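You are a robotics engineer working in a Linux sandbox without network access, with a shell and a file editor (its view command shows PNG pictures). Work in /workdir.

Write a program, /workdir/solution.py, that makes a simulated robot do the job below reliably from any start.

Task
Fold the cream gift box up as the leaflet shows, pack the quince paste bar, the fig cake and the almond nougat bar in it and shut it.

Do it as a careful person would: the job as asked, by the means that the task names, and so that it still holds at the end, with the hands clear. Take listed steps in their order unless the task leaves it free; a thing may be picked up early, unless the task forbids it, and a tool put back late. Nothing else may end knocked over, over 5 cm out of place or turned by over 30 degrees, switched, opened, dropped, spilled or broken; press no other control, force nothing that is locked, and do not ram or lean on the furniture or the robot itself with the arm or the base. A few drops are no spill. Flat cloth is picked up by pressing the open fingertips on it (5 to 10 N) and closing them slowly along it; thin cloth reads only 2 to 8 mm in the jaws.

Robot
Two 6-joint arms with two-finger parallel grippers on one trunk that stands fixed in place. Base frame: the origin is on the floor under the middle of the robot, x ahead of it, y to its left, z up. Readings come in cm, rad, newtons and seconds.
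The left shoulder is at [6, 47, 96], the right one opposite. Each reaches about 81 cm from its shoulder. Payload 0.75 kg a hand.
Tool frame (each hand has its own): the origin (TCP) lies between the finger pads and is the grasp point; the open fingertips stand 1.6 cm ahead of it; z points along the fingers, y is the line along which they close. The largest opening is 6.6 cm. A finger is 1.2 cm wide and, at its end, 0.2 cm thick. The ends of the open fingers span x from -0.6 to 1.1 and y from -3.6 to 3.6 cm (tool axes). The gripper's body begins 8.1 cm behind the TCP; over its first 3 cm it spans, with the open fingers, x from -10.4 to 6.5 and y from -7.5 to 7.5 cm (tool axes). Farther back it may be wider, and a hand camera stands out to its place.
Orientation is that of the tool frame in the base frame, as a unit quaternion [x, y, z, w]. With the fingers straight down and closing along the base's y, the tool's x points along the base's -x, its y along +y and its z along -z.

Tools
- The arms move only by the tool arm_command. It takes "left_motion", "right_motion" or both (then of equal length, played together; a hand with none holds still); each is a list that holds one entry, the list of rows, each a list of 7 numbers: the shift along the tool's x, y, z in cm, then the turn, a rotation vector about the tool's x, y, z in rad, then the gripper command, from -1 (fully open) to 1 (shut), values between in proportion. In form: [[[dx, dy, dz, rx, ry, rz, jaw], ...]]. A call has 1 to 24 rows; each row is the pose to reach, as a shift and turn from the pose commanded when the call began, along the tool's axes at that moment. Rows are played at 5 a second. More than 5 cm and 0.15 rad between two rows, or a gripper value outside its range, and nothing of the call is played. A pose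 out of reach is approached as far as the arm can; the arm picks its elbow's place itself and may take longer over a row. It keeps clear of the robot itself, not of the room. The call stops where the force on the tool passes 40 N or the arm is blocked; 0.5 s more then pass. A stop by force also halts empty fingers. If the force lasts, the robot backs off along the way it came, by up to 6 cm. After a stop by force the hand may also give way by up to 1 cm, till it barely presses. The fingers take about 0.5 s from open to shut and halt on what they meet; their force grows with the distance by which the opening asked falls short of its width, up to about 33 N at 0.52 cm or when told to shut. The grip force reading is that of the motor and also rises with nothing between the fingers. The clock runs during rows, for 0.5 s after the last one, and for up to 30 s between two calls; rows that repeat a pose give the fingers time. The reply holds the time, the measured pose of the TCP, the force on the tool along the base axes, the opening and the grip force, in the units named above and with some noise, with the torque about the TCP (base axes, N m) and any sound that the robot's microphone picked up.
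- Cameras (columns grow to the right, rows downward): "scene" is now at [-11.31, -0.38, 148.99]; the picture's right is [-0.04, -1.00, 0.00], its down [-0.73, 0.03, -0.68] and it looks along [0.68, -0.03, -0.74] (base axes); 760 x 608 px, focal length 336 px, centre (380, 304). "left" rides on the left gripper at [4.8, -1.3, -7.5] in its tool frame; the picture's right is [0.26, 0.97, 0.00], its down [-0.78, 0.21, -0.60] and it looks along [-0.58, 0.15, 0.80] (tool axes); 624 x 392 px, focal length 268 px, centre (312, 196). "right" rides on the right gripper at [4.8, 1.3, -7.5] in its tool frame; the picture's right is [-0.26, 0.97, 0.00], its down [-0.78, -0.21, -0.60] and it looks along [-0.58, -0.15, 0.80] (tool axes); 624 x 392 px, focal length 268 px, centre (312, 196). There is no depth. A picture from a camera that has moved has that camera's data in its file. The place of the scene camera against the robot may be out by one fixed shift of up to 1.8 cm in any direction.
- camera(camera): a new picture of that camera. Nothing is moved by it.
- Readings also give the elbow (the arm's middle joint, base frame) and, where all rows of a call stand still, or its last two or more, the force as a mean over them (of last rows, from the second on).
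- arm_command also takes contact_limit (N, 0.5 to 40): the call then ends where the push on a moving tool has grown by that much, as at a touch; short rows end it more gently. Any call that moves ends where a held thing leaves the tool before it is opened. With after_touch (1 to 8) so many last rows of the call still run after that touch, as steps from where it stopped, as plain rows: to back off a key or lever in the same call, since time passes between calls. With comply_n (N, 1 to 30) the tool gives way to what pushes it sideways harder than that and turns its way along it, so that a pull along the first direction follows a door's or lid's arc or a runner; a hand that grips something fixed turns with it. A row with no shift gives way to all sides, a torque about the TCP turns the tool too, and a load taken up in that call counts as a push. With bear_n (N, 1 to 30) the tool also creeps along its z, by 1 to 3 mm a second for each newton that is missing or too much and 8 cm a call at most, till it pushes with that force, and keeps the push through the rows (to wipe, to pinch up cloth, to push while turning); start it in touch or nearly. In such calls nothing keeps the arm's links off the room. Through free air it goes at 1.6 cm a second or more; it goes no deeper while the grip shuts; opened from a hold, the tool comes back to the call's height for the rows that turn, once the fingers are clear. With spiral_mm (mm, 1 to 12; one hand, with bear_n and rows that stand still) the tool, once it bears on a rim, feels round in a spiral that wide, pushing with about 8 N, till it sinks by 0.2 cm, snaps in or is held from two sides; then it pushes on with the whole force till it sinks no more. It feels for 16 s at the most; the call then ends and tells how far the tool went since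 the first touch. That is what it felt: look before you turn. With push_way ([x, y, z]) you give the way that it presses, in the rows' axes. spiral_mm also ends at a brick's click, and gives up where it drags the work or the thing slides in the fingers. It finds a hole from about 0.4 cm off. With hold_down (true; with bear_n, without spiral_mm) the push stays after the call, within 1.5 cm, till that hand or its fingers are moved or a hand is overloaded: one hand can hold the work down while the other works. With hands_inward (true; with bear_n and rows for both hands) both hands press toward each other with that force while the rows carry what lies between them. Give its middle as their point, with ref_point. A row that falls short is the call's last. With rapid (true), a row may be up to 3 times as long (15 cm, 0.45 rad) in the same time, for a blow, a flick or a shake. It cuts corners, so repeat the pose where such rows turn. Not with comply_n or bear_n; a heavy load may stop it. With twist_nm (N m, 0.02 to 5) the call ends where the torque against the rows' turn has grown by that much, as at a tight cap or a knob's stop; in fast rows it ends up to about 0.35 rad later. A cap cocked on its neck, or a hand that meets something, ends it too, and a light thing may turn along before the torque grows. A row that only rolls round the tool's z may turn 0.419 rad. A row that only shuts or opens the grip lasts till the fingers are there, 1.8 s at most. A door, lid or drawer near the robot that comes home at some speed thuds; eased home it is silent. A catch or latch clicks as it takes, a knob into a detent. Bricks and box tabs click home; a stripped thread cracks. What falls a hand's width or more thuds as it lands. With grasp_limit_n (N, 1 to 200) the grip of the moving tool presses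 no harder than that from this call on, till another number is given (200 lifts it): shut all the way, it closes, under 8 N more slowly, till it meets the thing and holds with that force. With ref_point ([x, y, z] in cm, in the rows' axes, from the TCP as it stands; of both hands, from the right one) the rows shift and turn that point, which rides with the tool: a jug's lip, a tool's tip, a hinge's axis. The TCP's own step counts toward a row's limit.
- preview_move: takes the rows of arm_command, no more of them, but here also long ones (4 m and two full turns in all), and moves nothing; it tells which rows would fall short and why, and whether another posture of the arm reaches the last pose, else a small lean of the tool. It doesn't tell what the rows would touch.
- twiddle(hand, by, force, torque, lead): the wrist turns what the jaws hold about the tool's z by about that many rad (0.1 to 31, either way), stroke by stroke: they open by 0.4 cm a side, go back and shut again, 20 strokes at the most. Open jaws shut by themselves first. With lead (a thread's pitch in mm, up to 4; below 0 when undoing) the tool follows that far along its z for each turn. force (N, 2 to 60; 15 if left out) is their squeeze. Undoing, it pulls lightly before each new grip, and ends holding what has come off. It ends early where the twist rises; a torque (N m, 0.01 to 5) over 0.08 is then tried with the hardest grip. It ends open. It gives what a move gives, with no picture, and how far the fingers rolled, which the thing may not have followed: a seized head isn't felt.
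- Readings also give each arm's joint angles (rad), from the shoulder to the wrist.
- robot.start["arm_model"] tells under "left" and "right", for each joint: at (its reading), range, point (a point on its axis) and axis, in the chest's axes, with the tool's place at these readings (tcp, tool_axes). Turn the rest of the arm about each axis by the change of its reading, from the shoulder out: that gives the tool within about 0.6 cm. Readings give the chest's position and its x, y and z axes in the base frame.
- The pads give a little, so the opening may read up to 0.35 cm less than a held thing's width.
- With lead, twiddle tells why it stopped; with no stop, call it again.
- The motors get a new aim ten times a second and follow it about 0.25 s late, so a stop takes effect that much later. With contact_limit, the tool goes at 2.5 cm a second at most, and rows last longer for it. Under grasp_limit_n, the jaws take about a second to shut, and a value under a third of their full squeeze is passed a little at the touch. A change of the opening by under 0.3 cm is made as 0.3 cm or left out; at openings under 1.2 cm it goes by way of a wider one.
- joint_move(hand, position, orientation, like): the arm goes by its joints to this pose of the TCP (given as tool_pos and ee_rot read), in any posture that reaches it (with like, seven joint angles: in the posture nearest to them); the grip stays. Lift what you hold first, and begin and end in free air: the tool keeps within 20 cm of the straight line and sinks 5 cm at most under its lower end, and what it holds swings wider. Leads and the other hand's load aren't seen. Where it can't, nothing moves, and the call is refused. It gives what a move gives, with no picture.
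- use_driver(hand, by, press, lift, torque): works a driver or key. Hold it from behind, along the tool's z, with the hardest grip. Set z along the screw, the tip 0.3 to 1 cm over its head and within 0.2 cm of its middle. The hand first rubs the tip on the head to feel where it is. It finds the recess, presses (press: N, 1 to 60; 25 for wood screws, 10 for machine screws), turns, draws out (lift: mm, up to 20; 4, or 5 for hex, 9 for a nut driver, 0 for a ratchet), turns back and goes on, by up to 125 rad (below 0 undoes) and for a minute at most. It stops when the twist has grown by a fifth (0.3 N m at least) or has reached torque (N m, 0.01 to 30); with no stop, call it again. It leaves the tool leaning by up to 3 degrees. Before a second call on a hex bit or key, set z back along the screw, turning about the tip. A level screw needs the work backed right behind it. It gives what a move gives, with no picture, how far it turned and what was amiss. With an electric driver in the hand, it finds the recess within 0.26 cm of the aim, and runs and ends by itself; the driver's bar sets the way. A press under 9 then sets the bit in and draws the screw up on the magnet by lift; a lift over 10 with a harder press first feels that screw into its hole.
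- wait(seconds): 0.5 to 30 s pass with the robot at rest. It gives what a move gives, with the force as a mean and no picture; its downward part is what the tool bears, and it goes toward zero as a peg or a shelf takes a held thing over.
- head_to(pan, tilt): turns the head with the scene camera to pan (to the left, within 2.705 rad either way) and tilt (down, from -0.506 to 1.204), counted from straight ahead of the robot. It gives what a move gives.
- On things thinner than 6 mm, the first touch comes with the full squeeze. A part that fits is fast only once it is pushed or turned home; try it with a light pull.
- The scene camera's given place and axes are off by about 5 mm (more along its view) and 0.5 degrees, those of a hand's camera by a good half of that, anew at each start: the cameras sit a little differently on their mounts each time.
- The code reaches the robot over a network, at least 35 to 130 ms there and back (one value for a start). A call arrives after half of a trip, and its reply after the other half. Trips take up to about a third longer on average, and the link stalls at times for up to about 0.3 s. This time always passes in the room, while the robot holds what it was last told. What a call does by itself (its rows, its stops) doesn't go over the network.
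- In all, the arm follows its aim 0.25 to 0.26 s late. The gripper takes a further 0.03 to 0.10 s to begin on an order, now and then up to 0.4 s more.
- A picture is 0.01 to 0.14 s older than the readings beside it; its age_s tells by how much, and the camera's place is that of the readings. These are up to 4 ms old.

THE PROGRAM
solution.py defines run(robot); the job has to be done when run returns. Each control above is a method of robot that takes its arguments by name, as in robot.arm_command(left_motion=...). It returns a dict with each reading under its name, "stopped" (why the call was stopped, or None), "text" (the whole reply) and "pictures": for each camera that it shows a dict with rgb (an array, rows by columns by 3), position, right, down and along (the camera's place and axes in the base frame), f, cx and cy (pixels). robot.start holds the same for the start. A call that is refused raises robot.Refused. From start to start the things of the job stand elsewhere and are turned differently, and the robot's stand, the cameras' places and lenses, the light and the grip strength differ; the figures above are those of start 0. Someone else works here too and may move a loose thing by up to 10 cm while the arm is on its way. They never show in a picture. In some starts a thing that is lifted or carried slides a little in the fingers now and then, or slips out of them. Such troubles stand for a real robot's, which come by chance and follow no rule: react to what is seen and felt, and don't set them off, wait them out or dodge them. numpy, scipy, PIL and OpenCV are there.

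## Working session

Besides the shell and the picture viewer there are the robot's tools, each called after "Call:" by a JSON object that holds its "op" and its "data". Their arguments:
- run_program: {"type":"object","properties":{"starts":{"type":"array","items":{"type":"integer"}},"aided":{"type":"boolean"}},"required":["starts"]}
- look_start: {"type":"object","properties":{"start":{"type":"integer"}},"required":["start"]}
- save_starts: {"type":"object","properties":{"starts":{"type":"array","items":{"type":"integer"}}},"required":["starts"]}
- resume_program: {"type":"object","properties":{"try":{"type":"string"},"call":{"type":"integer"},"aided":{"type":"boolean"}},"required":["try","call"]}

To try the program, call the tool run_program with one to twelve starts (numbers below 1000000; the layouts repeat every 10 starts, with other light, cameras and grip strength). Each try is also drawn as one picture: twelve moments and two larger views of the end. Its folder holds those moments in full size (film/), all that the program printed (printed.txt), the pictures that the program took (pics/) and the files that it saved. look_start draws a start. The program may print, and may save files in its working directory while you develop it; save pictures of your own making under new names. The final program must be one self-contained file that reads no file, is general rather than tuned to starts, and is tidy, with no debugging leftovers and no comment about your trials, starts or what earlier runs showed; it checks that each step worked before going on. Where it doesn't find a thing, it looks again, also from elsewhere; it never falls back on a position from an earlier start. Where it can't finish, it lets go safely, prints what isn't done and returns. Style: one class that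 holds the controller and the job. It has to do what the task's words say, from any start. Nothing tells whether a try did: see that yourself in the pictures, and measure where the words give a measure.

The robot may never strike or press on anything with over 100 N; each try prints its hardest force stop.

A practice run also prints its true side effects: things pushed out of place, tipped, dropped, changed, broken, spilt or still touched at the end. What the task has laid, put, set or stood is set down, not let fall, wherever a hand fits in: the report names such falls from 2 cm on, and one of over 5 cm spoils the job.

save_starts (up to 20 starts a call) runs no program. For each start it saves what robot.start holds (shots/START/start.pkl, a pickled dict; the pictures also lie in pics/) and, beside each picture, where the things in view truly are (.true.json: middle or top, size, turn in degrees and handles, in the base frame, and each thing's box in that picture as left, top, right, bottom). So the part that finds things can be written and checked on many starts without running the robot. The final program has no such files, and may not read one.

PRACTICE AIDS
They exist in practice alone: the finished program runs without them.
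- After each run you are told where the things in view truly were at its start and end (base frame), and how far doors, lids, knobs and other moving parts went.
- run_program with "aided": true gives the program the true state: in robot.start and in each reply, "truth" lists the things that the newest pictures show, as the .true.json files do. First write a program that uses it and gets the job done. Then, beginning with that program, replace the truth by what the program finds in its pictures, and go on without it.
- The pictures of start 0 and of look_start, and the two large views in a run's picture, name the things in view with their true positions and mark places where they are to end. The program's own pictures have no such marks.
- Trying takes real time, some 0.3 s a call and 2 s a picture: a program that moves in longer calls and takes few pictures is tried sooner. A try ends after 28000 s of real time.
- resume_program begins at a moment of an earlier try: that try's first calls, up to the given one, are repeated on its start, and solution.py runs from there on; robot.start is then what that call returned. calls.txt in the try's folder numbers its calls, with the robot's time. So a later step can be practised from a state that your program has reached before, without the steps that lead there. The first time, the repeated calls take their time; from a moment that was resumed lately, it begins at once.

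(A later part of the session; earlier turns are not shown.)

```bash
cd /workdir && cat src/b_core.py
```

```text
def to_table(view, pose, height, key, cell=0.5):
    """A layer of the view as a map of the plane at this height: rows along x, columns along y."""
    x, y = np.meshgrid(np.arange(*MAP_X, cell), np.arange(*MAP_Y, cell), indexing="ij")
    return sample(view[key], project(view, pose, np.stack([x, y, np.full_like(x, height)], -1)))


MAP_X, MAP_Y = (-10.0, 95.0), (-70.0, 70.0)
WORK_YAW = -90.0  # the lid points away from the robot
PRESS_POINTS = [np.array([side * u, v, CARD]) for side in (-1, 1) for u, v in (
    (19, 0), (13, 0), (12.7, -8.3), (12.7, 8.3), (11.3, 18), (6, 24.5), (7, -8.4), (7, 13), (7, 0))]
BLANK_MIDDLE = np.array([0.0, 6.0, 0.0])
HOLD_FORCE = 17.0


class BoxPacker:
    """Drives both arms and does the job."""

    def __init__(self, robot):
        self.robot = robot
        self.reading = robot.start
        self.offset = {hand: np.zeros(6) for hand in HANDS}  # true joint angles less the readings
        self.mount_error = {camera: np.zeros(6) for camera in (*HANDS, "scene")}
        self.white = {}
        self.goal, self.aim, self.way, self.push, self.jaw = {}, {}, {}, {}, {}
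        for hand in HANDS:
            self.resync(hand)
            self.jaw[hand] = self.width(hand)
        self.sightings, self.fingertips, self.stations = [], [], []
        self.origin, self.yaw, self.folds = np.zeros(3), 0.0, {}
        self.sounds = []

    # ------------------------------------------------------------------------------------ motion

    def joints(self, hand):
        return np.array(self.reading[f"{hand}_joint angles"])[[0, 1, 3, 4, 5, 6]]

    def width(self, hand):
        return self.reading[f"{hand}_gripper_width"]

    def where(self, hand):
        return forward(hand, self.joints(hand) + self.offset[hand])

    def resync(self, hand):
        """Takes the arm's measured posture as its commanded one, as the robot does after a stop."""
        self.goal[hand] = self.joints(hand) + self.offset[hand]
        self.aim[hand] = self.joints(hand) - JOINT_SAG
        self.way[hand], self.push[hand] = np.zeros(6), np.zeros(3)

    def rows(self, hand, waypoints, step):
        """Straight lines through the waypoints (tip, axes, jaw, push), cut into rows; None keeps a value."""
        last = [*forward(hand, self.goal[hand]), self.jaw[hand], self.push[hand]]
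        rows = []
        for waypoint in waypoints:
            tip, axes, jaw, push = [old if new is None else np.asarray(new, float)
                                    for old, new in itertools.zip_longest(last, waypoint)]
            turn = to_rotvec(last[1].T @ axes)
            count = int(np.ceil(max(1, np.linalg.norm(tip - last[0]) / step - 1e-6, np.linalg.norm(turn) / 0.11,
                                    np.linalg.norm(push - last[3]) / 5)))
            for part in np.arange(1, count + 1) / count:
                q = inverse(hand, last[0] + part * (tip - last[0]), last[1] @ from_rotvec(part * turn))
                rows.append((q, last[2] + part * (jaw - last[2]), last[3] + part * (push - last[3])))
            last = [tip, axes, jaw, push]
        return rows

    def joint_rows(self, hand, tip, axes, jaw):
        """Rows that blend the joint angles, for a flight whose straight line the wrist cannot follow."""
        start, end = self.goal[hand], inverse(hand, tip, axes)
        rows, last = [], forward(hand, start)
        for part in np.linspace(0, 1, 400)[1:]:
            q = start + (end - start) * part
            pose = forward(hand, q)
            if part == 1 or np.linalg.norm(pose[0] - last[0]) > 3.0 or np.linalg.norm(to_rotvec(last[1].T @ pose[1])) > 0.1:
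                rows.append((q, jaw, np.zeros(3)))
                last = pose
        return rows

    def play(self, paths, hold=0, settle=False, **options):
        """Plays rows on one arm or both, leading each joint by its friction; False after a stop."""
        length = max(map(len, paths.values())) + hold
        for first in range(0, length, 24):
            motions = {}
            for hand, path in paths.items():
                tip0, axes0 = forward(hand, self.aim[hand])
                motion = []
                for k in range(first, min(first + 24, length)):
                    q, jaw, push = path[min(k, len(path) - 1)]
                    self.way[hand] = np.clip(self.way[hand] + (q - self.goal[hand]) / 0.002, -1, 1)
                    self.aim[hand] = (q - self.offset[hand] - JOINT_SAG + JOINT_LAG * self.way[hand]
                                      + yielding(hand, q, push))
                    self.goal[hand], self.jaw[hand], self.push[hand] = q, float(jaw), push
                    tip, axes = forward(hand, self.aim[hand])
                    shift = axes0.T @ (tip - axes @ TIP - tip0) + TIP
                    motion.append(np.r_[shift, to_rotvec(axes0.T @ axes), np.clip(1 - 2 * jaw / OPEN, -1, 1)].tolist())
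                motions[f"{hand}_motion"] = [motion]
            self.reading = self.robot.arm_command(**motions, **options)
            if self.reading["stopped"] or "out of reach" in self.reading["text"]:
                for hand in paths:
                    self.resync(hand)
                return False
        if settle:
            for hand in paths:
                error = self.joints(hand) + self.offset[hand] - self.goal[hand]
                self.aim[hand] = self.aim[hand] + 0.7 * error * (abs(self.way[hand]) > 0.99)
        return True

    def move(self, hand, *waypoints, step=3.0, **options):
        return self.play({hand: self.rows(hand, waypoints, step)}, **options)

    def move_both(self, waypoints, step=3.0, **options):
        """Moves the hands together, so that they pass each of their waypoints at the same time."""
        return self.play({hand: self.rows(hand, points, step) for hand, points in waypoints.items()}, **options)

    def fly(self, targets):
        """Takes hands through free air to (tip, axes, jaw)."""
        paths = {}
        for hand, target in targets.items():
            try:
                paths[hand] = self.rows(hand, [target], 3.5)
                if abs(np.diff([self.goal[hand]] + [row[0] for row in paths[hand]], axis=0)).max() > 0.3:
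                    raise OutOfReach("the wrist would flip")
            except OutOfReach:
                paths[hand] = self.joint_rows(hand, *target[:3])
        if not self.play(paths, hold=1, settle=True):
            raise Failure("an arm was stopped on its way")

    def at(self, point):
        return self.origin + rz(self.yaw) @ point

    def pose(self, hand, point, axes, jaw=0.0, finger=(0, 0, 0), push=(0, 0, 0)):
        """A waypoint from values in the box frame, given as for the right hand and mirrored for the left.

        The point is midway between the fingertips, or on the one that lies more in the direction finger.
        """
        flip = rz(self.yaw) @ np.diag([HANDS[hand], 1.0, 1.0])
        tip = point - axes[:, 1] * np.sign(axes[:, 1] @ finger) * jaw / 2
        return self.origin + flip @ tip, flip @ axes @ np.diag([1.0, HANDS[hand], 1.0]), jaw, flip @ push

    def room_pose(self, hand, point, azimuth, elevation, roll=0.0):
        """The same from values in the base frame, with the height counted from the table."""
        flip = MIRROR if hand == "left" else np.eye(3)
        return flip @ point + self.origin[2] * UP, flip @ lean(azimuth, elevation, roll) @ flip

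    def park(self):
        self.fly({hand: (*self.room_pose(hand, (30, -34, 98 - self.origin[2]), -140, 85), OPEN) for hand in HANDS})

    # ------------------------------------------------------------------------------------ seeing

    def take(self, camera):
        """A new picture, white-balanced and split into the layers that the searches use."""
        picture = self.robot.camera(camera=camera)["pictures"][camera]
        rgb = gaussian_filter(picture["rgb"].astype(np.float32), (0.7, 0.7, 0))
        bright = (rgb[..., 0] > 150) & (rgb[..., 2] > 0.64 * rgb[..., 0])
        if camera not in self.white and bright.sum() > 3000:
            self.white[camera] = np.median(rgb[bright], 0)
        red, green, blue = np.moveaxis(rgb * 205 / self.white.get(camera, np.array([210, 200, 180])), -1, 0)
        axes = Rotation.from_matrix(np.column_stack([picture[key] for key in ("right", "down", "along")])).as_matrix()
        view = {"camera": camera, "f": picture["f"], "centre": np.array([picture["cx"], picture["cy"]]) - 0.5,
                "mount": (np.array(picture["position"]), axes), "q": None,
                "red": red, "green": green, "blue": blue,
                "card": np.float32((blue > 0.66 * red) & (red > 78) & (green > 0.8 * red)),
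                "wood": np.float32((blue < 0.6 * red) & (red > 40) & (green < 0.88 * red))}
        if camera in HANDS:
            view["q"] = self.joints(camera)
            tip, tool = forward(camera, view["q"])
            view["mount"] = (tool.T @ (view["mount"][0] - tip) + TIP, tool.T @ axes)
        return view

    @staticmethod
    def mounted(view, error):
        return view["mount"][0] + error[:3], view["mount"][1] @ from_rotvec(error[3:])

    def camera_pose(self, view, offset=None, mount_error=None):
        """Where the camera truly was, in the base frame."""
        camera = view["camera"]
        position, axes = self.mounted(view, (mount_error or self.mount_error)[camera])
        if camera not in HANDS:
            return position, axes
        tip, tool = forward(camera, view["q"] + (offset or self.offset)[camera])
        return tip + tool @ (position - TIP), tool @ axes

    @staticmethod
    def in_box_frame(pose, origin, yaw):
        return rz(-yaw) @ (pose[0] - origin), rz(-yaw) @ pose[1]

    def search_blank(self, view):
        """Looks for the flat blank's shape all over the table, and for the table's height by its size."""
        pose, best = self.camera_pose(view), (0.0, None, None)
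        heights = [self.origin[2]] if self.stations else np.arange(66.0, 84.0, 2.0)
        shapes = {}
        for yaw in range(-180, 180, 4):
            shape = np.zeros((65, 65), np.uint8)
            for panel in PANELS.values():
                cv2.fillConvexPoly(shape, np.int32(((panel[3] @ rz(yaw).T)[:, 1::-1] + 32) * 16), 1, shift=4)
            ring = cv2.dilate(shape, np.ones((7, 7), np.uint8)) - shape
            shapes[yaw] = np.float32(shape / shape.sum() - ring / ring.sum())
        for height in heights:
            signs = np.float32(to_table(view, pose, height, "card", 1.0) - to_table(view, pose, height, "wood", 1.0))
            for yaw, shape in shapes.items():
                _, score, _, (column, row) = cv2.minMaxLoc(cv2.matchTemplate(signs, shape, cv2.TM_CCORR))
                if score > best[0]:
                    best = (score, np.array([MAP_X[0] + row + 32, MAP_Y[0] + column + 32, height]), yaw)
        if best[0] < 0.85:
            return False
        _, self.origin, self.yaw = best
        return self.track([view], reaches=(6, 4, 3, 2), slack=2.0) > 60

    def track(self, views, free=(), reaches=(12, 8, 5, 3, 2), slack=1.0):
        """Refines the box's place and the folds named in free; returns how many edge points agree."""
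        cameras = [self.camera_pose(view) for view in views]

        def unpack(x):
            return (self.origin + [x[0], x[1], 0], self.yaw + x[2],
                    {**self.folds, **{name: self.folds.get(name, 0.0) + d for name, d in zip(free, x[3:])}})

        def state(x):
            origin, yaw, folds = unpack(x)
            return [self.in_box_frame(camera, origin, yaw) for camera in cameras], folds

        x, _, fitting = align(views, state, np.r_[slack, slack, 3 * slack, [6.0] * len(free)], reaches)
        self.origin, self.yaw, self.folds = unpack(x)
        return fitting

    def sight(self, view):
        """Notes where the camera stood against the flat blank, and where it saw the fingertips."""
        position, axes = self.in_box_frame(self.camera_pose(view), self.origin, self.yaw)
        own = view["camera"] in HANDS

        def state(x):
            return [(position + x[:3], from_rotvec(x[3:]) @ axes)], {}

        spread = [1.0] * 3 + [0.06] * 3 if own else [3.0] * 3 + [0.04] * 3
        x, covariance, fitting = align([view], state, np.array(spread),
                                       (35, 25, 15, 8, 5, 3, 2) if own else (6, 4, 3, 2))
        note = {key: view[key] for key in ("camera", "q", "mount", "f", "centre")}
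        if fitting > 45:
            noise = np.diag(np.square([0.05] * 3 + [0.002] * 3)) if own else 0.0
            self.sightings.append({**note, "pose": state(x)[0][0], "station": len(self.stations) - 1,
                                   "weight": np.linalg.inv(np.linalg.cholesky(covariance + noise))})
        if own and self.width(view["camera"]) > OPEN - 0.1:
            for outline in FINGER_OUTLINES * [1, HANDS[view["camera"]], 1]:
                pixels = project(view, view["mount"], outline)
                self.fingertips.append({**note, "point": outline[1:3].mean(0), "pixel": find_finger(view, pixels)
                                        + project(view, view["mount"], outline[1:3].mean(0))})

    def calibrate(self):
        """Fits joint offsets, camera mounts, table height and the blank's places to all the sightings."""
        spread = np.r_[[0.04] * 12, ([0.25] * 3 + [0.005] * 3) * 2, [1.2] * 3 + [0.009] * 3]

        def unpack(x):
            return (dict(zip(HANDS, x[:12].reshape(2, 6))), dict(zip(self.mount_error, x[12:30].reshape(3, 6))),
                    x[30], x[31:].reshape(-1, 3))

        def errors(x):
            offset, mount_error, height, stations = unpack(x)
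            rows = [x[:30] / spread]
            for note in self.sightings:
                bx, by, yaw = stations[note["station"]]
                position, axes = self.in_box_frame(self.camera_pose(note, offset, mount_error), [bx, by, height], yaw)
                rows.append(note["weight"] @ np.r_[position - note["pose"][0], to_rotvec(axes @ note["pose"][1].T)])
            for note in self.fingertips:
                mount = self.mounted(note, mount_error[note["camera"]])
                rows.append((project(note, mount, note["point"]) - note["pixel"]) / 1.5)
            return np.concatenate(rows)

        start = np.r_[np.ravel(list(self.offset.values())), np.ravel(list(self.mount_error.values())),
                      self.origin[2], np.ravel(self.stations)]
        fit = least_squares(errors, start, loss="soft_l1", f_scale=2.0, x_scale="jac", max_nfev=30)
        offset, self.mount_error, height, stations = unpack(fit.x)
        for hand in HANDS:
            self.goal[hand] = self.goal[hand] + offset[hand] - self.offset[hand]
        self.offset, self.stations = offset, list(stations)
        self.origin, self.yaw = np.array([*stations[-1][:2], height]), stations[-1][2]
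        return fit

    def find_blank(self):
        """Finds the flat blank in the scene camera, moving the arms out of the way if need be."""
        for attempt in range(3):
            view = self.take("scene")
            if self.search_blank(view):
                return view
            self.fly({hand: (*self.room_pose(hand, (26, -44, 99 + 3 * attempt - self.origin[2]), -170, 85), OPEN) for hand in HANDS})
        raise Failure("the flat box is not to be seen")

    def survey(self, poses):
        """Takes pictures of the blank from these poses of both hands and calibrates the robot with them."""
        for _ in range(3):
            view = self.find_blank()
            origin, yaw, count = self.origin, self.yaw, len(self.sightings)
            self.stations.append(np.array([*origin[:2], yaw]))
            self.sight(view)
            for pose in poses:
                self.fly({hand: (*self.room_pose(hand, *pose), OPEN) for hand in HANDS})
                for hand in HANDS:
                    self.sight(self.take(hand))
            self.park()
            self.find_blank()
            if np.linalg.norm(self.origin - origin) < 0.3 and abs(wrap(self.yaw - yaw)) < 1.0:
                return self.calibrate()
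            del self.sightings[count:], self.stations[-1]
        raise Failure("the box does not lie still")

    def map_table(self, view):
        """Notes the part of the table that is seen to be there, and where the things at its back begin."""
        pose = self.camera_pose(view)
        wood = np.uint8(to_table(view, pose, self.origin[2], "wood", 1.0) > 0.5)
        _, labels, stats, _ = cv2.connectedComponentsWithStats(cv2.morphologyEx(wood, cv2.MORPH_OPEN, np.ones((3, 3))))
        rows, columns = np.nonzero(labels == 1 + np.argmax(stats[1:, cv2.CC_STAT_AREA]))
        self.table = cv2.convexHull(np.float32(np.c_[rows + MAP_X[0], columns + MAP_Y[0]]))
        blank = silhouette(view, self.in_box_frame(pose, self.origin, self.yaw), self.folds)
        view["other"] = view["card"] * (1 - cv2.dilate(blank, np.ones((7, 7), np.uint8)))
        x = np.arange(*MAP_X, 0.5)
        middle = abs(np.arange(*MAP_Y, 0.5)) < 25
        blocked = (to_table(view, pose, self.origin[2], "other")[:, middle] > 0.5).sum(1) > 16
        self.far = x[np.argmax((blocked & (x > 50)) | (x > 80))]

    # ------------------------------------------------------------------------- moving the blank

    def blank_path(self, middle, turn, count):
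        """The blank's origin and yaw while its middle goes straight to this place and it turns so far."""
        start = self.at(BLANK_MIDDLE)
        return [(start + part * (middle - start) - rz(self.yaw + part * turn) @ BLANK_MIDDLE, self.yaw + part * turn)
                for part in np.linspace(0, 1, count)]

    def plan_drag(self, middle, turn):
        """The two points, as far apart as can be, by which the hands can take the blank along that path."""
        path = self.blank_path(middle, turn, 4)
        farthest = [(origin + RIM[::4, 0] @ rz(yaw).T)[:, 0].max() for origin, yaw in path]
        if max(farthest) > max(self.far - 1.0, farthest[0] + 0.1):
            return None
        tracks = {hand: [] for hand in HANDS}
        for hand, point in itertools.product(HANDS, PRESS_POINTS):
            track = np.array([origin + rz(yaw) @ point for origin, yaw in path])
            try:
                for tip in track:
                    inverse(hand, tip, self.drag_axes(hand))
            except OutOfReach:
                continue
            if all(tip[0] > 28 and cv2.pointPolygonTest(self.table, tuple(map(float, tip[:2])), True) > 1 for tip in track):
                tracks[hand].append((point, track))
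        pairs = [(np.linalg.norm(a - b), {"left": a, "right": b})
                 for (a, left), (b, right) in itertools.product(tracks["left"], tracks["right"])
                 if (left - right)[:, 1].min() > 9]
        apart, points = max(pairs, key=lambda pair: pair[0], default=(0, None))
        return points if apart > 22 or abs(turn) < 15 else None

    def drag_axes(self, hand):
        return self.room_pose(hand, (0, 0, 0), -112, 58)[1]

    def drag(self, points, middle, turn):
        """Presses two fingertips on the blank and slides it over the table."""
        path = self.blank_path(middle, turn, 9)
        tracks = {hand: np.array([origin + rz(yaw) @ point for origin, yaw in path]) + 0.3 * UP
                  for hand, point in points.items()}
        self.fly({hand: (track[0] + 7 * UP, self.drag_axes(hand), 0.0) for hand, track in tracks.items()})
        self.move_both({hand: [(track[0] + 1.5 * UP,)] for hand, track in tracks.items()}, step=1.5, settle=True)
        self.move_both({hand: [(track[0],), (None, None, None, -10 * UP)] for hand, track in tracks.items()}, step=0.5)
        pace = max(np.linalg.norm(np.diff(track, axis=0), axis=1).max() for track in tracks.values())
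        paths = {}
        for hand, track in tracks.items():
            fine = np.array([np.interp(np.linspace(0, 8, int(8 * pace) + 4), range(9), c) for c in track.T]).T
            paths[hand] = [(b, None, None, 5 * (b - a) / (np.linalg.norm(b - a) + 0.05) - 10 * UP)
                           for a, b in zip(fine, fine[1:])]
        self.play({hand: [(inverse(hand, tip, self.drag_axes(hand)), 0.0, push) for tip, _, _, push in path]
                   for hand, path in paths.items()}, hold=1)
        self.move_both({hand: [(self.where(hand)[0], None, None, np.zeros(3)), (self.where(hand)[0] + 7 * UP,)]
                        for hand in HANDS}, step=2.0)
        self.origin, self.yaw = path[-1]

    def place_blank(self):
        """Slides and turns the flat blank to where both arms can work on it, with its lid away from the robot."""
        for _ in range(12):
            self.map_table(self.find_blank())
            goal = np.array([min(self.far - 22.5, 44.0), 0.0, self.origin[2]])
            pivot = np.array([min(self.far - 26.5, 43.0), 0.0, self.origin[2]])
            needed = wrap(WORK_YAW - self.yaw)
            if abs(needed) < 4 and np.linalg.norm(self.at(BLANK_MIDDLE) - goal) < 1.6:
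                return
            for limit in (60, 48, 36, 24, 12, 0):
                turn = np.clip(needed, -limit, limit)
                middle = goal if turn == needed else pivot
                points = self.plan_drag(middle, turn)
                if points:
                    self.drag(points, middle, turn)
                    self.park()
                    break
        raise Failure("the flat box could not be brought into place")

    def prepare(self):
        self.robot.head_to(pan=0.0, tilt=0.95)
        self.park()
        self.survey([((36, -14, 20), -130, 85, 0), ((42, -15, 16), -100, 62, 35), ((33, -13, 17), -130, 60, 80)])
        self.place_blank()
        self.survey([((38, -17, 9), -90, 35, 90), ((48, -14, 11), -90, 45, 90), ((36, -11, 11), -110, 65, 0),
                     ((38, -12, 13), -150, 55, 60)])
```

```bash
cd /workdir && cat src/c_fold.py src/z_dev.py dev/s9.py dev/mk.py
```

```text
    # ----------------------------------------------------------------------------------- folding

    def look(self, *cameras, free=()):
        return self.track([self.take(camera) for camera in ("scene", *cameras)], free, reaches=(8, 5, 3, 2))

    def locate(self, *cameras, free=()):
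        """Like look, for a box that may have been pushed some way from where it was."""
        views = [self.take(camera) for camera in ("scene", *cameras)]
        view, camera, margin, best = views[0], self.camera_pose(views[0]), 45, None
        for turn in range(-24, 25, 3):
            mask = silhouette(view, self.in_box_frame(camera, self.origin, self.yaw + turn), self.folds)
            grown = cv2.dilate(mask, np.ones((7, 7), np.uint8))
            x, y, w, h = cv2.boundingRect(grown)
            shape = np.float32(grown)[y:y + h, x:x + w] - 2 * mask[y:y + h, x:x + w]
            wood = np.pad(view["wood"], margin)[y:y + h + 2 * margin, x:x + w + 2 * margin]
            _, score, _, corner = cv2.minMaxLoc(cv2.matchTemplate(wood, shape, cv2.TM_CCORR))
            if best is None or score > best[0]:
                best = (score, turn, np.array(corner) - margin)
        pixel = project(view, camera, self.origin) + best[2]
        ray = camera[1] @ [*(pixel - view["centre"]) / view["f"], 1.0]
        self.origin, self.yaw = camera[0] + ray * (self.origin[2] - camera[0][2]) / ray[2], self.yaw + best[1]
        return self.track(views, free, reaches=(5, 4, 3, 2))

    def withdraw(self, hand, *steps):
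        """Takes the hand away by these steps in the box frame, without turning it."""
        tip = forward(hand, self.goal[hand])[0]
        ways = np.cumsum([(0, 0, 0), *steps], 0) * [HANDS[hand], 1, 1] @ rz(self.yaw).T
        self.move(hand, *[(tip + way, None, None, np.zeros(3)) for way in ways], step=2.5)

    def arrive(self, targets):
        """Takes hands to these waypoints; one that has to turn far does so out at the side of the box."""
        aside = {}
        for hand, (tip, axes, jaw, _) in targets.items():
            if abs(inverse(hand, tip, axes) - self.goal[hand])[3:].max() > 0.7:
                aside[hand] = (self.pose(hand, np.array([22.0, -3, 14]), np.eye(3))[0], axes, jaw)
        if aside:
            self.move_both({hand: [(target[0],)] for hand, target in aside.items()}, step=4.0)
            self.fly(aside)
        self.fly(targets)

    def hold_down(self, hand, u, v, axes, jaw=0.0, above=8.0):
        """Presses the fingertips on a flat part of the box."""
        def at(z, force=0.0):
            return self.pose(hand, np.array([u, v, CARD + 0.5 * abs(axes[2, 0]) + z]), axes, jaw, push=-force * UP)
        self.arrive({hand: at(above)})
        self.move(hand, at(1.0), step=2.0, settle=True)
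        self.move(hand, at(0), at(0, HOLD_FORCE), step=0.5)

    def work(self, hand, waypoints, step):
        """Moves one hand while the other holds the box down and braces it against the push."""
        holder, rows = OTHER[hand], self.rows(hand, waypoints, step)
        brace = [(self.goal[holder], self.jaw[holder], -HOLD_FORCE * UP - 0.7 * push * [1, 1, 0]) for _, _, push in rows]
        if not self.play({hand: rows, holder: brace}):
            raise Failure(f"the {hand} hand was stopped")

    def prise(self, hand, edge, outward, axes, radius, angle, force):
        """Lifts a flap off the table by the friction of one fingertip, pressed hard against its edge."""
        way = rz(outward) @ [1, 0, 0]

        def at(out, up, push=(0, 0, 0)):
            point = np.array([*edge, 0.2 * np.hypot(*axes[:2, 2])]) + out * way + up * UP
            return self.pose(hand, point, axes, OPEN, way, push)

        def arc(a, push):
            return at(radius * (cosd(a) - 1), radius * sind(a), -push * (cosd(a) * way + sind(a) * UP))

        self.arrive({hand: at(0.6, 4)})
        self.look(hand)
        self.move(hand, at(0.55, 0.8), step=1.5, settle=True)
        self.work(hand, [at(0.5, 0), at(0.5, 0, -4 * UP), at(0, 0, -4 * UP)]
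                  + [at(0, 0, -4 * UP - force * part * way) for part in (0.2, 0.4, 0.6, 0.8, 1)], 0.25)
        self.work(hand, [at(0, 0, -2 * UP - force * way)] + [arc(a, force) for a in np.linspace(0, angle, 5)], 0.3)
        self.work(hand, [arc(angle, 0), at(1.5, radius * sind(angle))], 1.0)

    def raise_front(self):
        """Prises up the right front ear, slips a finger under it to the front wall and lifts that."""
        axes = lean(-20, 30, 90)

        def at(u, fold, radius=4.6, inward=0.0, force=0.0):
            point = [u, -HALF_DEPTH, 0.15] + rx(-fold) @ [0, -radius, -0.55 * sind(fold)]
            return self.pose("right", point, axes, OPEN, -UP, force * rx(-fold) @ UP - [inward, 0, 0])

        self.hold_down("left", -3.0, -4.9, lean(22, 50))
        self.prise("right", (15.5, -7.9), 0, lean(0, 78, 90), 5.5, 30, 14)
        self.note("prised", "right front ear", cams=["right"])
        self.arrive({"right": self.pose("right", np.array([17.0, -9.7, 3]), axes, OPEN, -UP)})
        self.look("right", free=["right front ear"])
        self.move("right", at(16.5, 12, 4.2), settle=True)
        self.work("right", [at(16.2, 0, 4.2), at(10.5, 0), at(10.3, 0, inward=4)], 0.5)
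        self.work("right", [at(10.0, 8, inward=7, force=8), at(9.2, 14, inward=7, force=9), at(8.5, 22, inward=6, force=9)], 0.3)
        self.note("under", "front", "right front ear", cams=["right"])
        self.work("right", [at(8.2, fold, inward=2, force=9) for fold in range(30, 61, 10)], 0.8)
        self.note("60", "front", "right front ear", cams=["right"])
        self.work("right", [at(8.2, fold, inward=2, force=9) for fold in range(70, 91, 10)], 0.8)
        self.note("pushed", "front", "right front ear", cams=["right"])
        self.work("right", [at(8.2, 65), at(8.2, 35), at(8.2, 20), at(17, 20)], 2.0)
        self.folds.update({"front": 42.0, "right front ear": 12.0})
        self.withdraw("left", (2, 2, 9), (18, 0, 2))
        self.withdraw("right", (4, 0, 8))

    def on_front(self, hand, fold, jaw, radius=2.3, shift=(0, 0, 0), force=0.0):
        """The waypoint with the jaws astride the front wall, in its plane."""
        point = np.add([5.0, -HALF_DEPTH, CARD / 2], shift) + rx(-fold) @ [0, -radius, 0]
        return self.pose(hand, point, rx(90 - fold) @ ry(20) @ lean(-90, 90, -90), jaw, push=-force * UP)

    def pinch_front(self, hand):
        shift = (0, -3.0 * sind(max(70 - self.folds["front"], 0)), 0)
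        self.arrive({hand: self.on_front(hand, 78, 5.6, 9.0, shift)})
        self.move(hand, self.on_front(hand, 78, 5.6, 1.6, shift), step=1.5)
        self.move(hand, self.on_front(hand, 78, 0.0, 1.9, shift), self.on_front(hand, 78, 0.0, 2.3, shift), hold=2)
        self.note("pinched %.2f" % self.width(hand), "front")

    def release_front(self, hand):
        self.move(hand, self.on_front(hand, 74, 0.0), step=1.5)
        self.move(hand, self.on_front(hand, 74, 4.0), self.on_front(hand, 74, 4.0), self.on_front(hand, 74, 4.0, 9.0))

    def fold_front(self):
        self.locate(free=["front"])
        self.pinch_front("right")
        self.origin, self.yaw = np.array([37.5, 0.0, self.origin[2]]), WORK_YAW
        self.move("right", self.on_front("right", 74, 0.0), step=1.0)
        self.move("right", *[self.on_front("right", fold, 0.0, force=4) for fold in range(78, 139, 10)], hold=1)
        self.note("turned", "front")
        self.move("right", *[self.on_front("right", fold, 0.0) for fold in range(124, 73, -10)])
        self.folds["front"] = 72.0
        self.note("rest", "front")

    def fold_back(self):
        """Lifts the box by its front wall to get the jaws round a wing of the lid, and swings the back wall up by that."""
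        def on_wing(fold, jaw, radius=0.4, force=0.0):
            turn, normal = min(fold, 85), rx(fold) @ UP
            bend, slant = np.interp(fold, (15, 60), (35, 18)), np.interp(fold, (15, 70), (0, 18))
            point = rx(fold) @ ([9.2, 11.8, -0.9 * sind(fold - turn)] + ry(-bend) @ [radius, 0, 0])
            return self.pose("left", point + [0, HALF_DEPTH, 0], rx(turn) @ ry(-bend) @ lean(slant, 0, 90), jaw,
                             -normal, force * normal)

        def under(u, z):
            return self.pose("left", np.array([u, 17.5, z]), lean(0, 35, 90), 5.6, -UP)

        self.move("right", self.on_front("right", 68, 0.0, shift=9 * UP), step=2.0)
        self.arrive({"left": under(17.5, 3.5)})
        self.move("left", under(16.5, 0.5), under(9.8, 0.5), step=1.5)
        self.note("under", "front", "back", "left wing")
        self.move("right", self.on_front("right", 72, 0.0), step=1.5)
        self.move("left", under(9.8, 1.2), on_wing(8, 0.0), hold=2)
        self.note("pinched %.2f" % self.width("left"), "front", "back", "left wing")
        self.release_front("right")
        self.hold_down("right", 0, -0.5, lean(-10, 55))
        self.note("held", "front", "back", "left wing")
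        self.work("left", [on_wing(8, 1.5)] + [on_wing(fold, 2.0, force=3) for fold in range(20, 91, 10)], 1.5)
        self.note("pushed", "back", "lid", "left wing")
        self.work("left", [on_wing(fold, 3.0) for fold in range(80, 39, -10)], 2.5)
        self.folds["back"] = 44.0
        self.withdraw("right", (0, 0, 8))
        self.hold_down("right", 14.0, 0, lean(0, 45), OPEN)
        self.work("left", [on_wing(fold, OPEN, force=3) for fold in range(55, 146, 10)], 1.5)
        self.note("pushed", "back", "lid", "left wing")
        self.work("left", [on_wing(fold, OPEN) for fold in range(130, 59, -10)] + [on_wing(60, OPEN, 8.0)], 2.5)
        self.folds["back"] = 72.0
        self.note("back done", "back", "lid", "left wing")

    def fold_ears(self, hand):
        for wall, side in (("back", 1), ("front", -1)):
            def at(angle, reach=3.9):
                turn, shift = panel_frames({**self.folds, f"right {wall} ear": angle})[f"right {wall} ear"]
                return self.pose(hand, turn @ [9.98 + reach, side * 8.3, -0.15] + shift, lean(-10 * side, 32, 25 - 10 * side))
            self.arrive({hand: at(-25, 8.5)})
            self.look(hand, free=[wall])
            self.work(hand, [at(-25, 4.6)] + [at(angle) for angle in range(-10, 161, 15)], 1.0)
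            self.note("pushed", wall, f"{hand} {wall} ear")
            self.work(hand, [at(angle) for angle in (120, 95, 70)] + [at(50, 9)], 2.0)
            self.folds[f"{hand} {wall} ear"] = 72.0
            self.note("ear done", wall, f"{hand} {wall} ear")

    def on_side(self, hand, outer, roll, elevation, jaw, finger, radius=3.6, force=0.0):
        """The waypoint with one fingertip on the outside of a side's inner wall, when the side is folded so far."""
        turn, shift = panel_frames({"right outer": outer, "right top": roll / 2, "right inner": roll / 2})["right inner"]
        axes = rx(np.interp(outer + roll, (60, 150), (0, 12))) @ lean(0, elevation, 90)
        return self.pose(hand, turn @ [16.3 + radius, 0, -0.1] + shift, axes, jaw, finger * np.array([1, 0, -1]),
                         force * turn @ UP)

    def raise_side(self, hand):
        """Prises up the edge of a side, slips a finger under it and swings it up."""
        names = [f"{hand} {part}" for part in ("outer", "top", "inner", "front ear", "back ear")] + ["front", "back"]
        self.hold_down(OTHER[hand], 3.5, 0, lean(-35, 62, 150))
        self.prise(hand, (21.6, 0), 0, lean(0, 72, 90), 11.3, 36, 8)
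        self.note("prised", *names[:3])
        self.arrive({hand: self.on_side(hand, 14, 0, 28, OPEN, 1, 7.5)})
        self.work(hand, [self.on_side(hand, 1.5, 0, 28, OPEN, 1, radius) for radius in (6.8, 3.0)], 1.0)
        self.work(hand, [self.on_side(hand, outer, outer / 6, 28, OPEN, 1, 3.2, 2) for outer in range(10, 91, 10)], 1.5)
        self.note("up", *names)

    def roll_side(self, hand):
        """Rolls a side's inner wall over the ears with one finger and squeezes the tabs home against the other."""
        names = [f"{hand} {part}" for part in ("outer", "top", "inner", "front ear", "back ear")] + ["front", "back"]
        self.work(hand, [self.on_side(hand, outer, 0, 28, OPEN, 1, 3.2) for outer in (70, 50, 35)]
                  + [self.on_side(hand, 30, 0, 35, OPEN, 1, 9.5), self.on_side(hand, 38, 0, 35, 5.0, -1, 7.5)], 2.5)
        self.note("rest", *names)
        self.work(hand, [self.on_side(hand, 34, 0, 35, 5.0, -1)]
                  + [self.on_side(hand, outer, outer / 6, 20 + outer / 3, 5.6, -1, force=2) for outer in range(45, 91, 15)], 1.5)
        for roll in (50, 80, 100):
            self.work(hand, [self.on_side(hand, 92, roll - d, 40 + 0.5 * (roll - d), 5.6, -1, force=3) for d in (14, 0)], 0.8)
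            self.note(f"roll {roll}", *names)
        self.mark("astride")
        for roll, jaw in ((115, 5.2), (130, 4.5), (145, 3.6), (160, 2.6), (175, 1.4)):
            self.work(hand, [self.on_side(hand, 90, roll, 90, jaw, -1, force=2)], 0.5)
            self.note(f"roll {roll}", *names)
        tip, axes, _, _ = self.on_side(hand, 90, 180, 90, 1.0, -1)
        self.move(hand, (tip, axes, 0.0, -5 * UP), hold=4)
        self.note("squeezed %.2f" % self.width(hand), *names)
        self.move(hand, (tip, axes, 4.0, np.zeros(3)), hold=2)
        self.withdraw(hand, (0, 0, 8))
        self.note("released", *names)


import pickle, base64, time, traceback
np.set_printoptions(precision=2,suppress=True,linewidth=200)
class Counter:
    def __init__(s,r,n): s.r=r; s.n=n; s.start=r.start; s.Refused=r.Refused; s.T={}; s.seen=[]; s.fresh=set(); s.f=open('log.txt','w'); s.note(r.start)
    def note(s,r):
        if r.get('truth') and r.get('pictures'):
            s.seen=[]
            for t in r['truth']:
                n=t['name'].replace('cream gift box ','').replace('cream gift box','box').replace(' wall','').replace('lid wing','wing').replace(' flap',''); s.T[n]=t; s.seen.append(n); s.fresh.add(n)
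    def __getattr__(s,k):
        def f(**kw):
            s.n+=1; r=getattr(s.r,k)(**kw)
            if k!='camera': s.fresh=set()
            s.note(r)
            extra=[l for l in r.get('text','').split('\n') if l.strip() and not l.startswith(('stops so','t:','left_','right_','chest','head','left joints','right joints','truth'))]
            if k!='camera' and (extra or r.get('stopped')): print(f'   #{s.n} TEXT',str(extra)[:300],file=s.f); s.f.flush()
            return r
        return f
class Dev(BoxPacker):
    def log(s,*a): print(f"#{s.robot.n} {s.reading['t']:.0f}s",*a,file=s.robot.f); s.robot.f.flush()
    def mark(s,name):
        st={k:v for k,v in s.__dict__.items() if k not in('robot','reading','dry','VERB') and not callable(v)}
        pickle.dump((s.robot.n,st),open(f'state_{name}.pkl','wb')); s.log('MARK',name)
    def truth(s,tag='',cam='scene',take=True):
        if take: s.take(cam)
        T=s.robot.T
        if 'box' in T:
            b=T['box']; s.log('TRUE',tag,b['centre'],b['yaw'],b['tilt'],{n:round(T[n]['now']) for n in s.robot.seen if 'now' in T[n] and abs(T[n]['now'])>1.5})
    def note(s,tag,*names,cams=('scene',)):
        for c in cams: s.robot.camera(camera=c)
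        T=s.robot.T; b=T.get('box',{})
        for c in HANDS:
            if any(n not in s.robot.fresh for n in names): s.robot.camera(camera=c)
        s.log('  ',tag,{n:round(T[n]['now']) if n in s.robot.fresh else None for n in names},'box',b.get('centre'),b.get('yaw'),'tilt',b.get('tilt'),'F',np.round(rz(-s.yaw)@s.reading['left_contact_force']),np.round(rz(-s.yaw)@s.reading['right_contact_force']))
    def look(s,*c,free=()): return s.lookrep(super().look(*c,free=free),free)
    def locate(s,*c,free=()): return s.lookrep(super().locate(*c,free=free),free)
    def lookrep(s,n,free):
        T=s.robot.T; b=T.get('box')
        if b and b['centre']!=0: s.log('   look',n,'err',s.origin[:2]-b['centre'][:2],round(s.yaw-b['yaw'],1),{k:(round(s.folds[k]),round(T[k]['now']) if k in s.robot.fresh else None) for k in free})
        return n
    VERB=False; DATA=[]
    def play(s,paths,**k):
        ok=super().play(paths,**k)
        for h in paths: s.DATA.append((h,s.aim[h].copy(),s.joints(h),s.reading[h+'_contact_force'],s.reading.get(h+'_torque'),s.push[h]))
        pickle.dump(s.DATA,open('data.pkl','wb')); return ok
    def work(s,h,*a,**k):
        super().work(h,*a,**k)
        if s.VERB:
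            t,R=s.where(h); g,G=forward(h,s.goal[h]); B=rz(-s.yaw)
            s.log('      w goal',B@(g-s.origin),'err',B@(t-g),'rot',np.round(B@np.degrees(to_rotvec(R@G.T)),1),'push',np.round(B@s.push[h]),'F',np.round(B@s.reading[h+'_contact_force']),'holder err',B@(s.where(OTHER[h])[0]-forward(OTHER[h],s.goal[OTHER[h]])[0]),np.round(B@s.reading[OTHER[h]+'_contact_force']))
    def tipbox(s,h): return rz(-s.yaw)@(s.where(h)[0]-s.origin)
    def calibrate(s):
        t=time.process_time(); fit=super().calibrate()
        s.log('CAL n',{c:sum(x['camera']==c for x in s.sightings) for c in s.mount_error},'chi %.2f max %.1f'%(np.sqrt(np.mean(fit.fun[30:]**2)),abs(fit.fun).max()),'box',s.origin,round(s.yaw,1),'cpu %.1f'%(time.process_time()-t))
        for h in HANDS: s.log('   ',h,np.degrees(s.offset[h]),s.mount_error[h][:3])
        s.truth('cal',take=False)
    def drag(s,points,middle,turn):
        s.log('DRAG from',s.origin[:2],round(s.yaw),'turn %.0f'%turn,'to',middle[:2],{h:p[:2].tolist() for h,p in points.items()},'far',s.far); super().drag(points,middle,turn)
def run(robot):
    n,st=pickle.loads(base64.b64decode(STATE)) if STATE else (0,{})
    b=Dev(Counter(robot,n)); b.__dict__.update(st)
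    try: script(b)
    except Exception: b.log(traceback.format_exc()[-1500:]); print('FAILED',traceback.format_exc()[-200:])
def script(b):
    hand='right'; names=[f"{hand} {part}" for part in ("outer", "top", "inner", "front ear", "back ear")] + ["front", "back"]
    for outer,roll,jaw in ((84,100,5.4),(80,112,5.2),(80,130,4.6),(82,145,3.8),(85,160,2.8),(88,175,1.6)):
        b.work(hand,[b.on_side(hand,outer,roll,90,jaw,-1,force=2)],0.4); b.note(f'{outer} {roll}',*names,cams=['left']); b.log(b.tipbox(hand),b.width(hand))
    tip, axes, _, _ = b.on_side(hand, 90, 180, 90, 1.0, -1)
    b.move(hand, (tip, axes, 0.0, -5 * UP), hold=4)
    b.note("squeezed %.2f" % b.width(hand), *names)
    b.move(hand, (tip, axes, 4.0, np.zeros(3)), hold=2)
    b.withdraw(hand, (0, 0, 8))
    b.note("released", *names)
# usage: mk.py script.py [run state]
import sys,glob,base64,pickle
parts=sorted(glob.glob('/workdir/src/[a-z]_*.py')); st=''
if len(sys.argv)>2:
    d=glob.glob('/workdir/runs/'+sys.argv[2]+'*')[0]; raw=open(f'{d}/state_{sys.argv[3]}.pkl','rb').read(); st=base64.b64encode(raw).decode(); print(d.split('/')[-1],'call',pickle.loads(raw)[0])
src=''.join(open(p).read() for p in parts)+f'\nSTATE={st!r}\n'+open(sys.argv[1]).read()
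compile(src,'solution.py','exec'); open('/workdir/solution.py','w').write(src)
```

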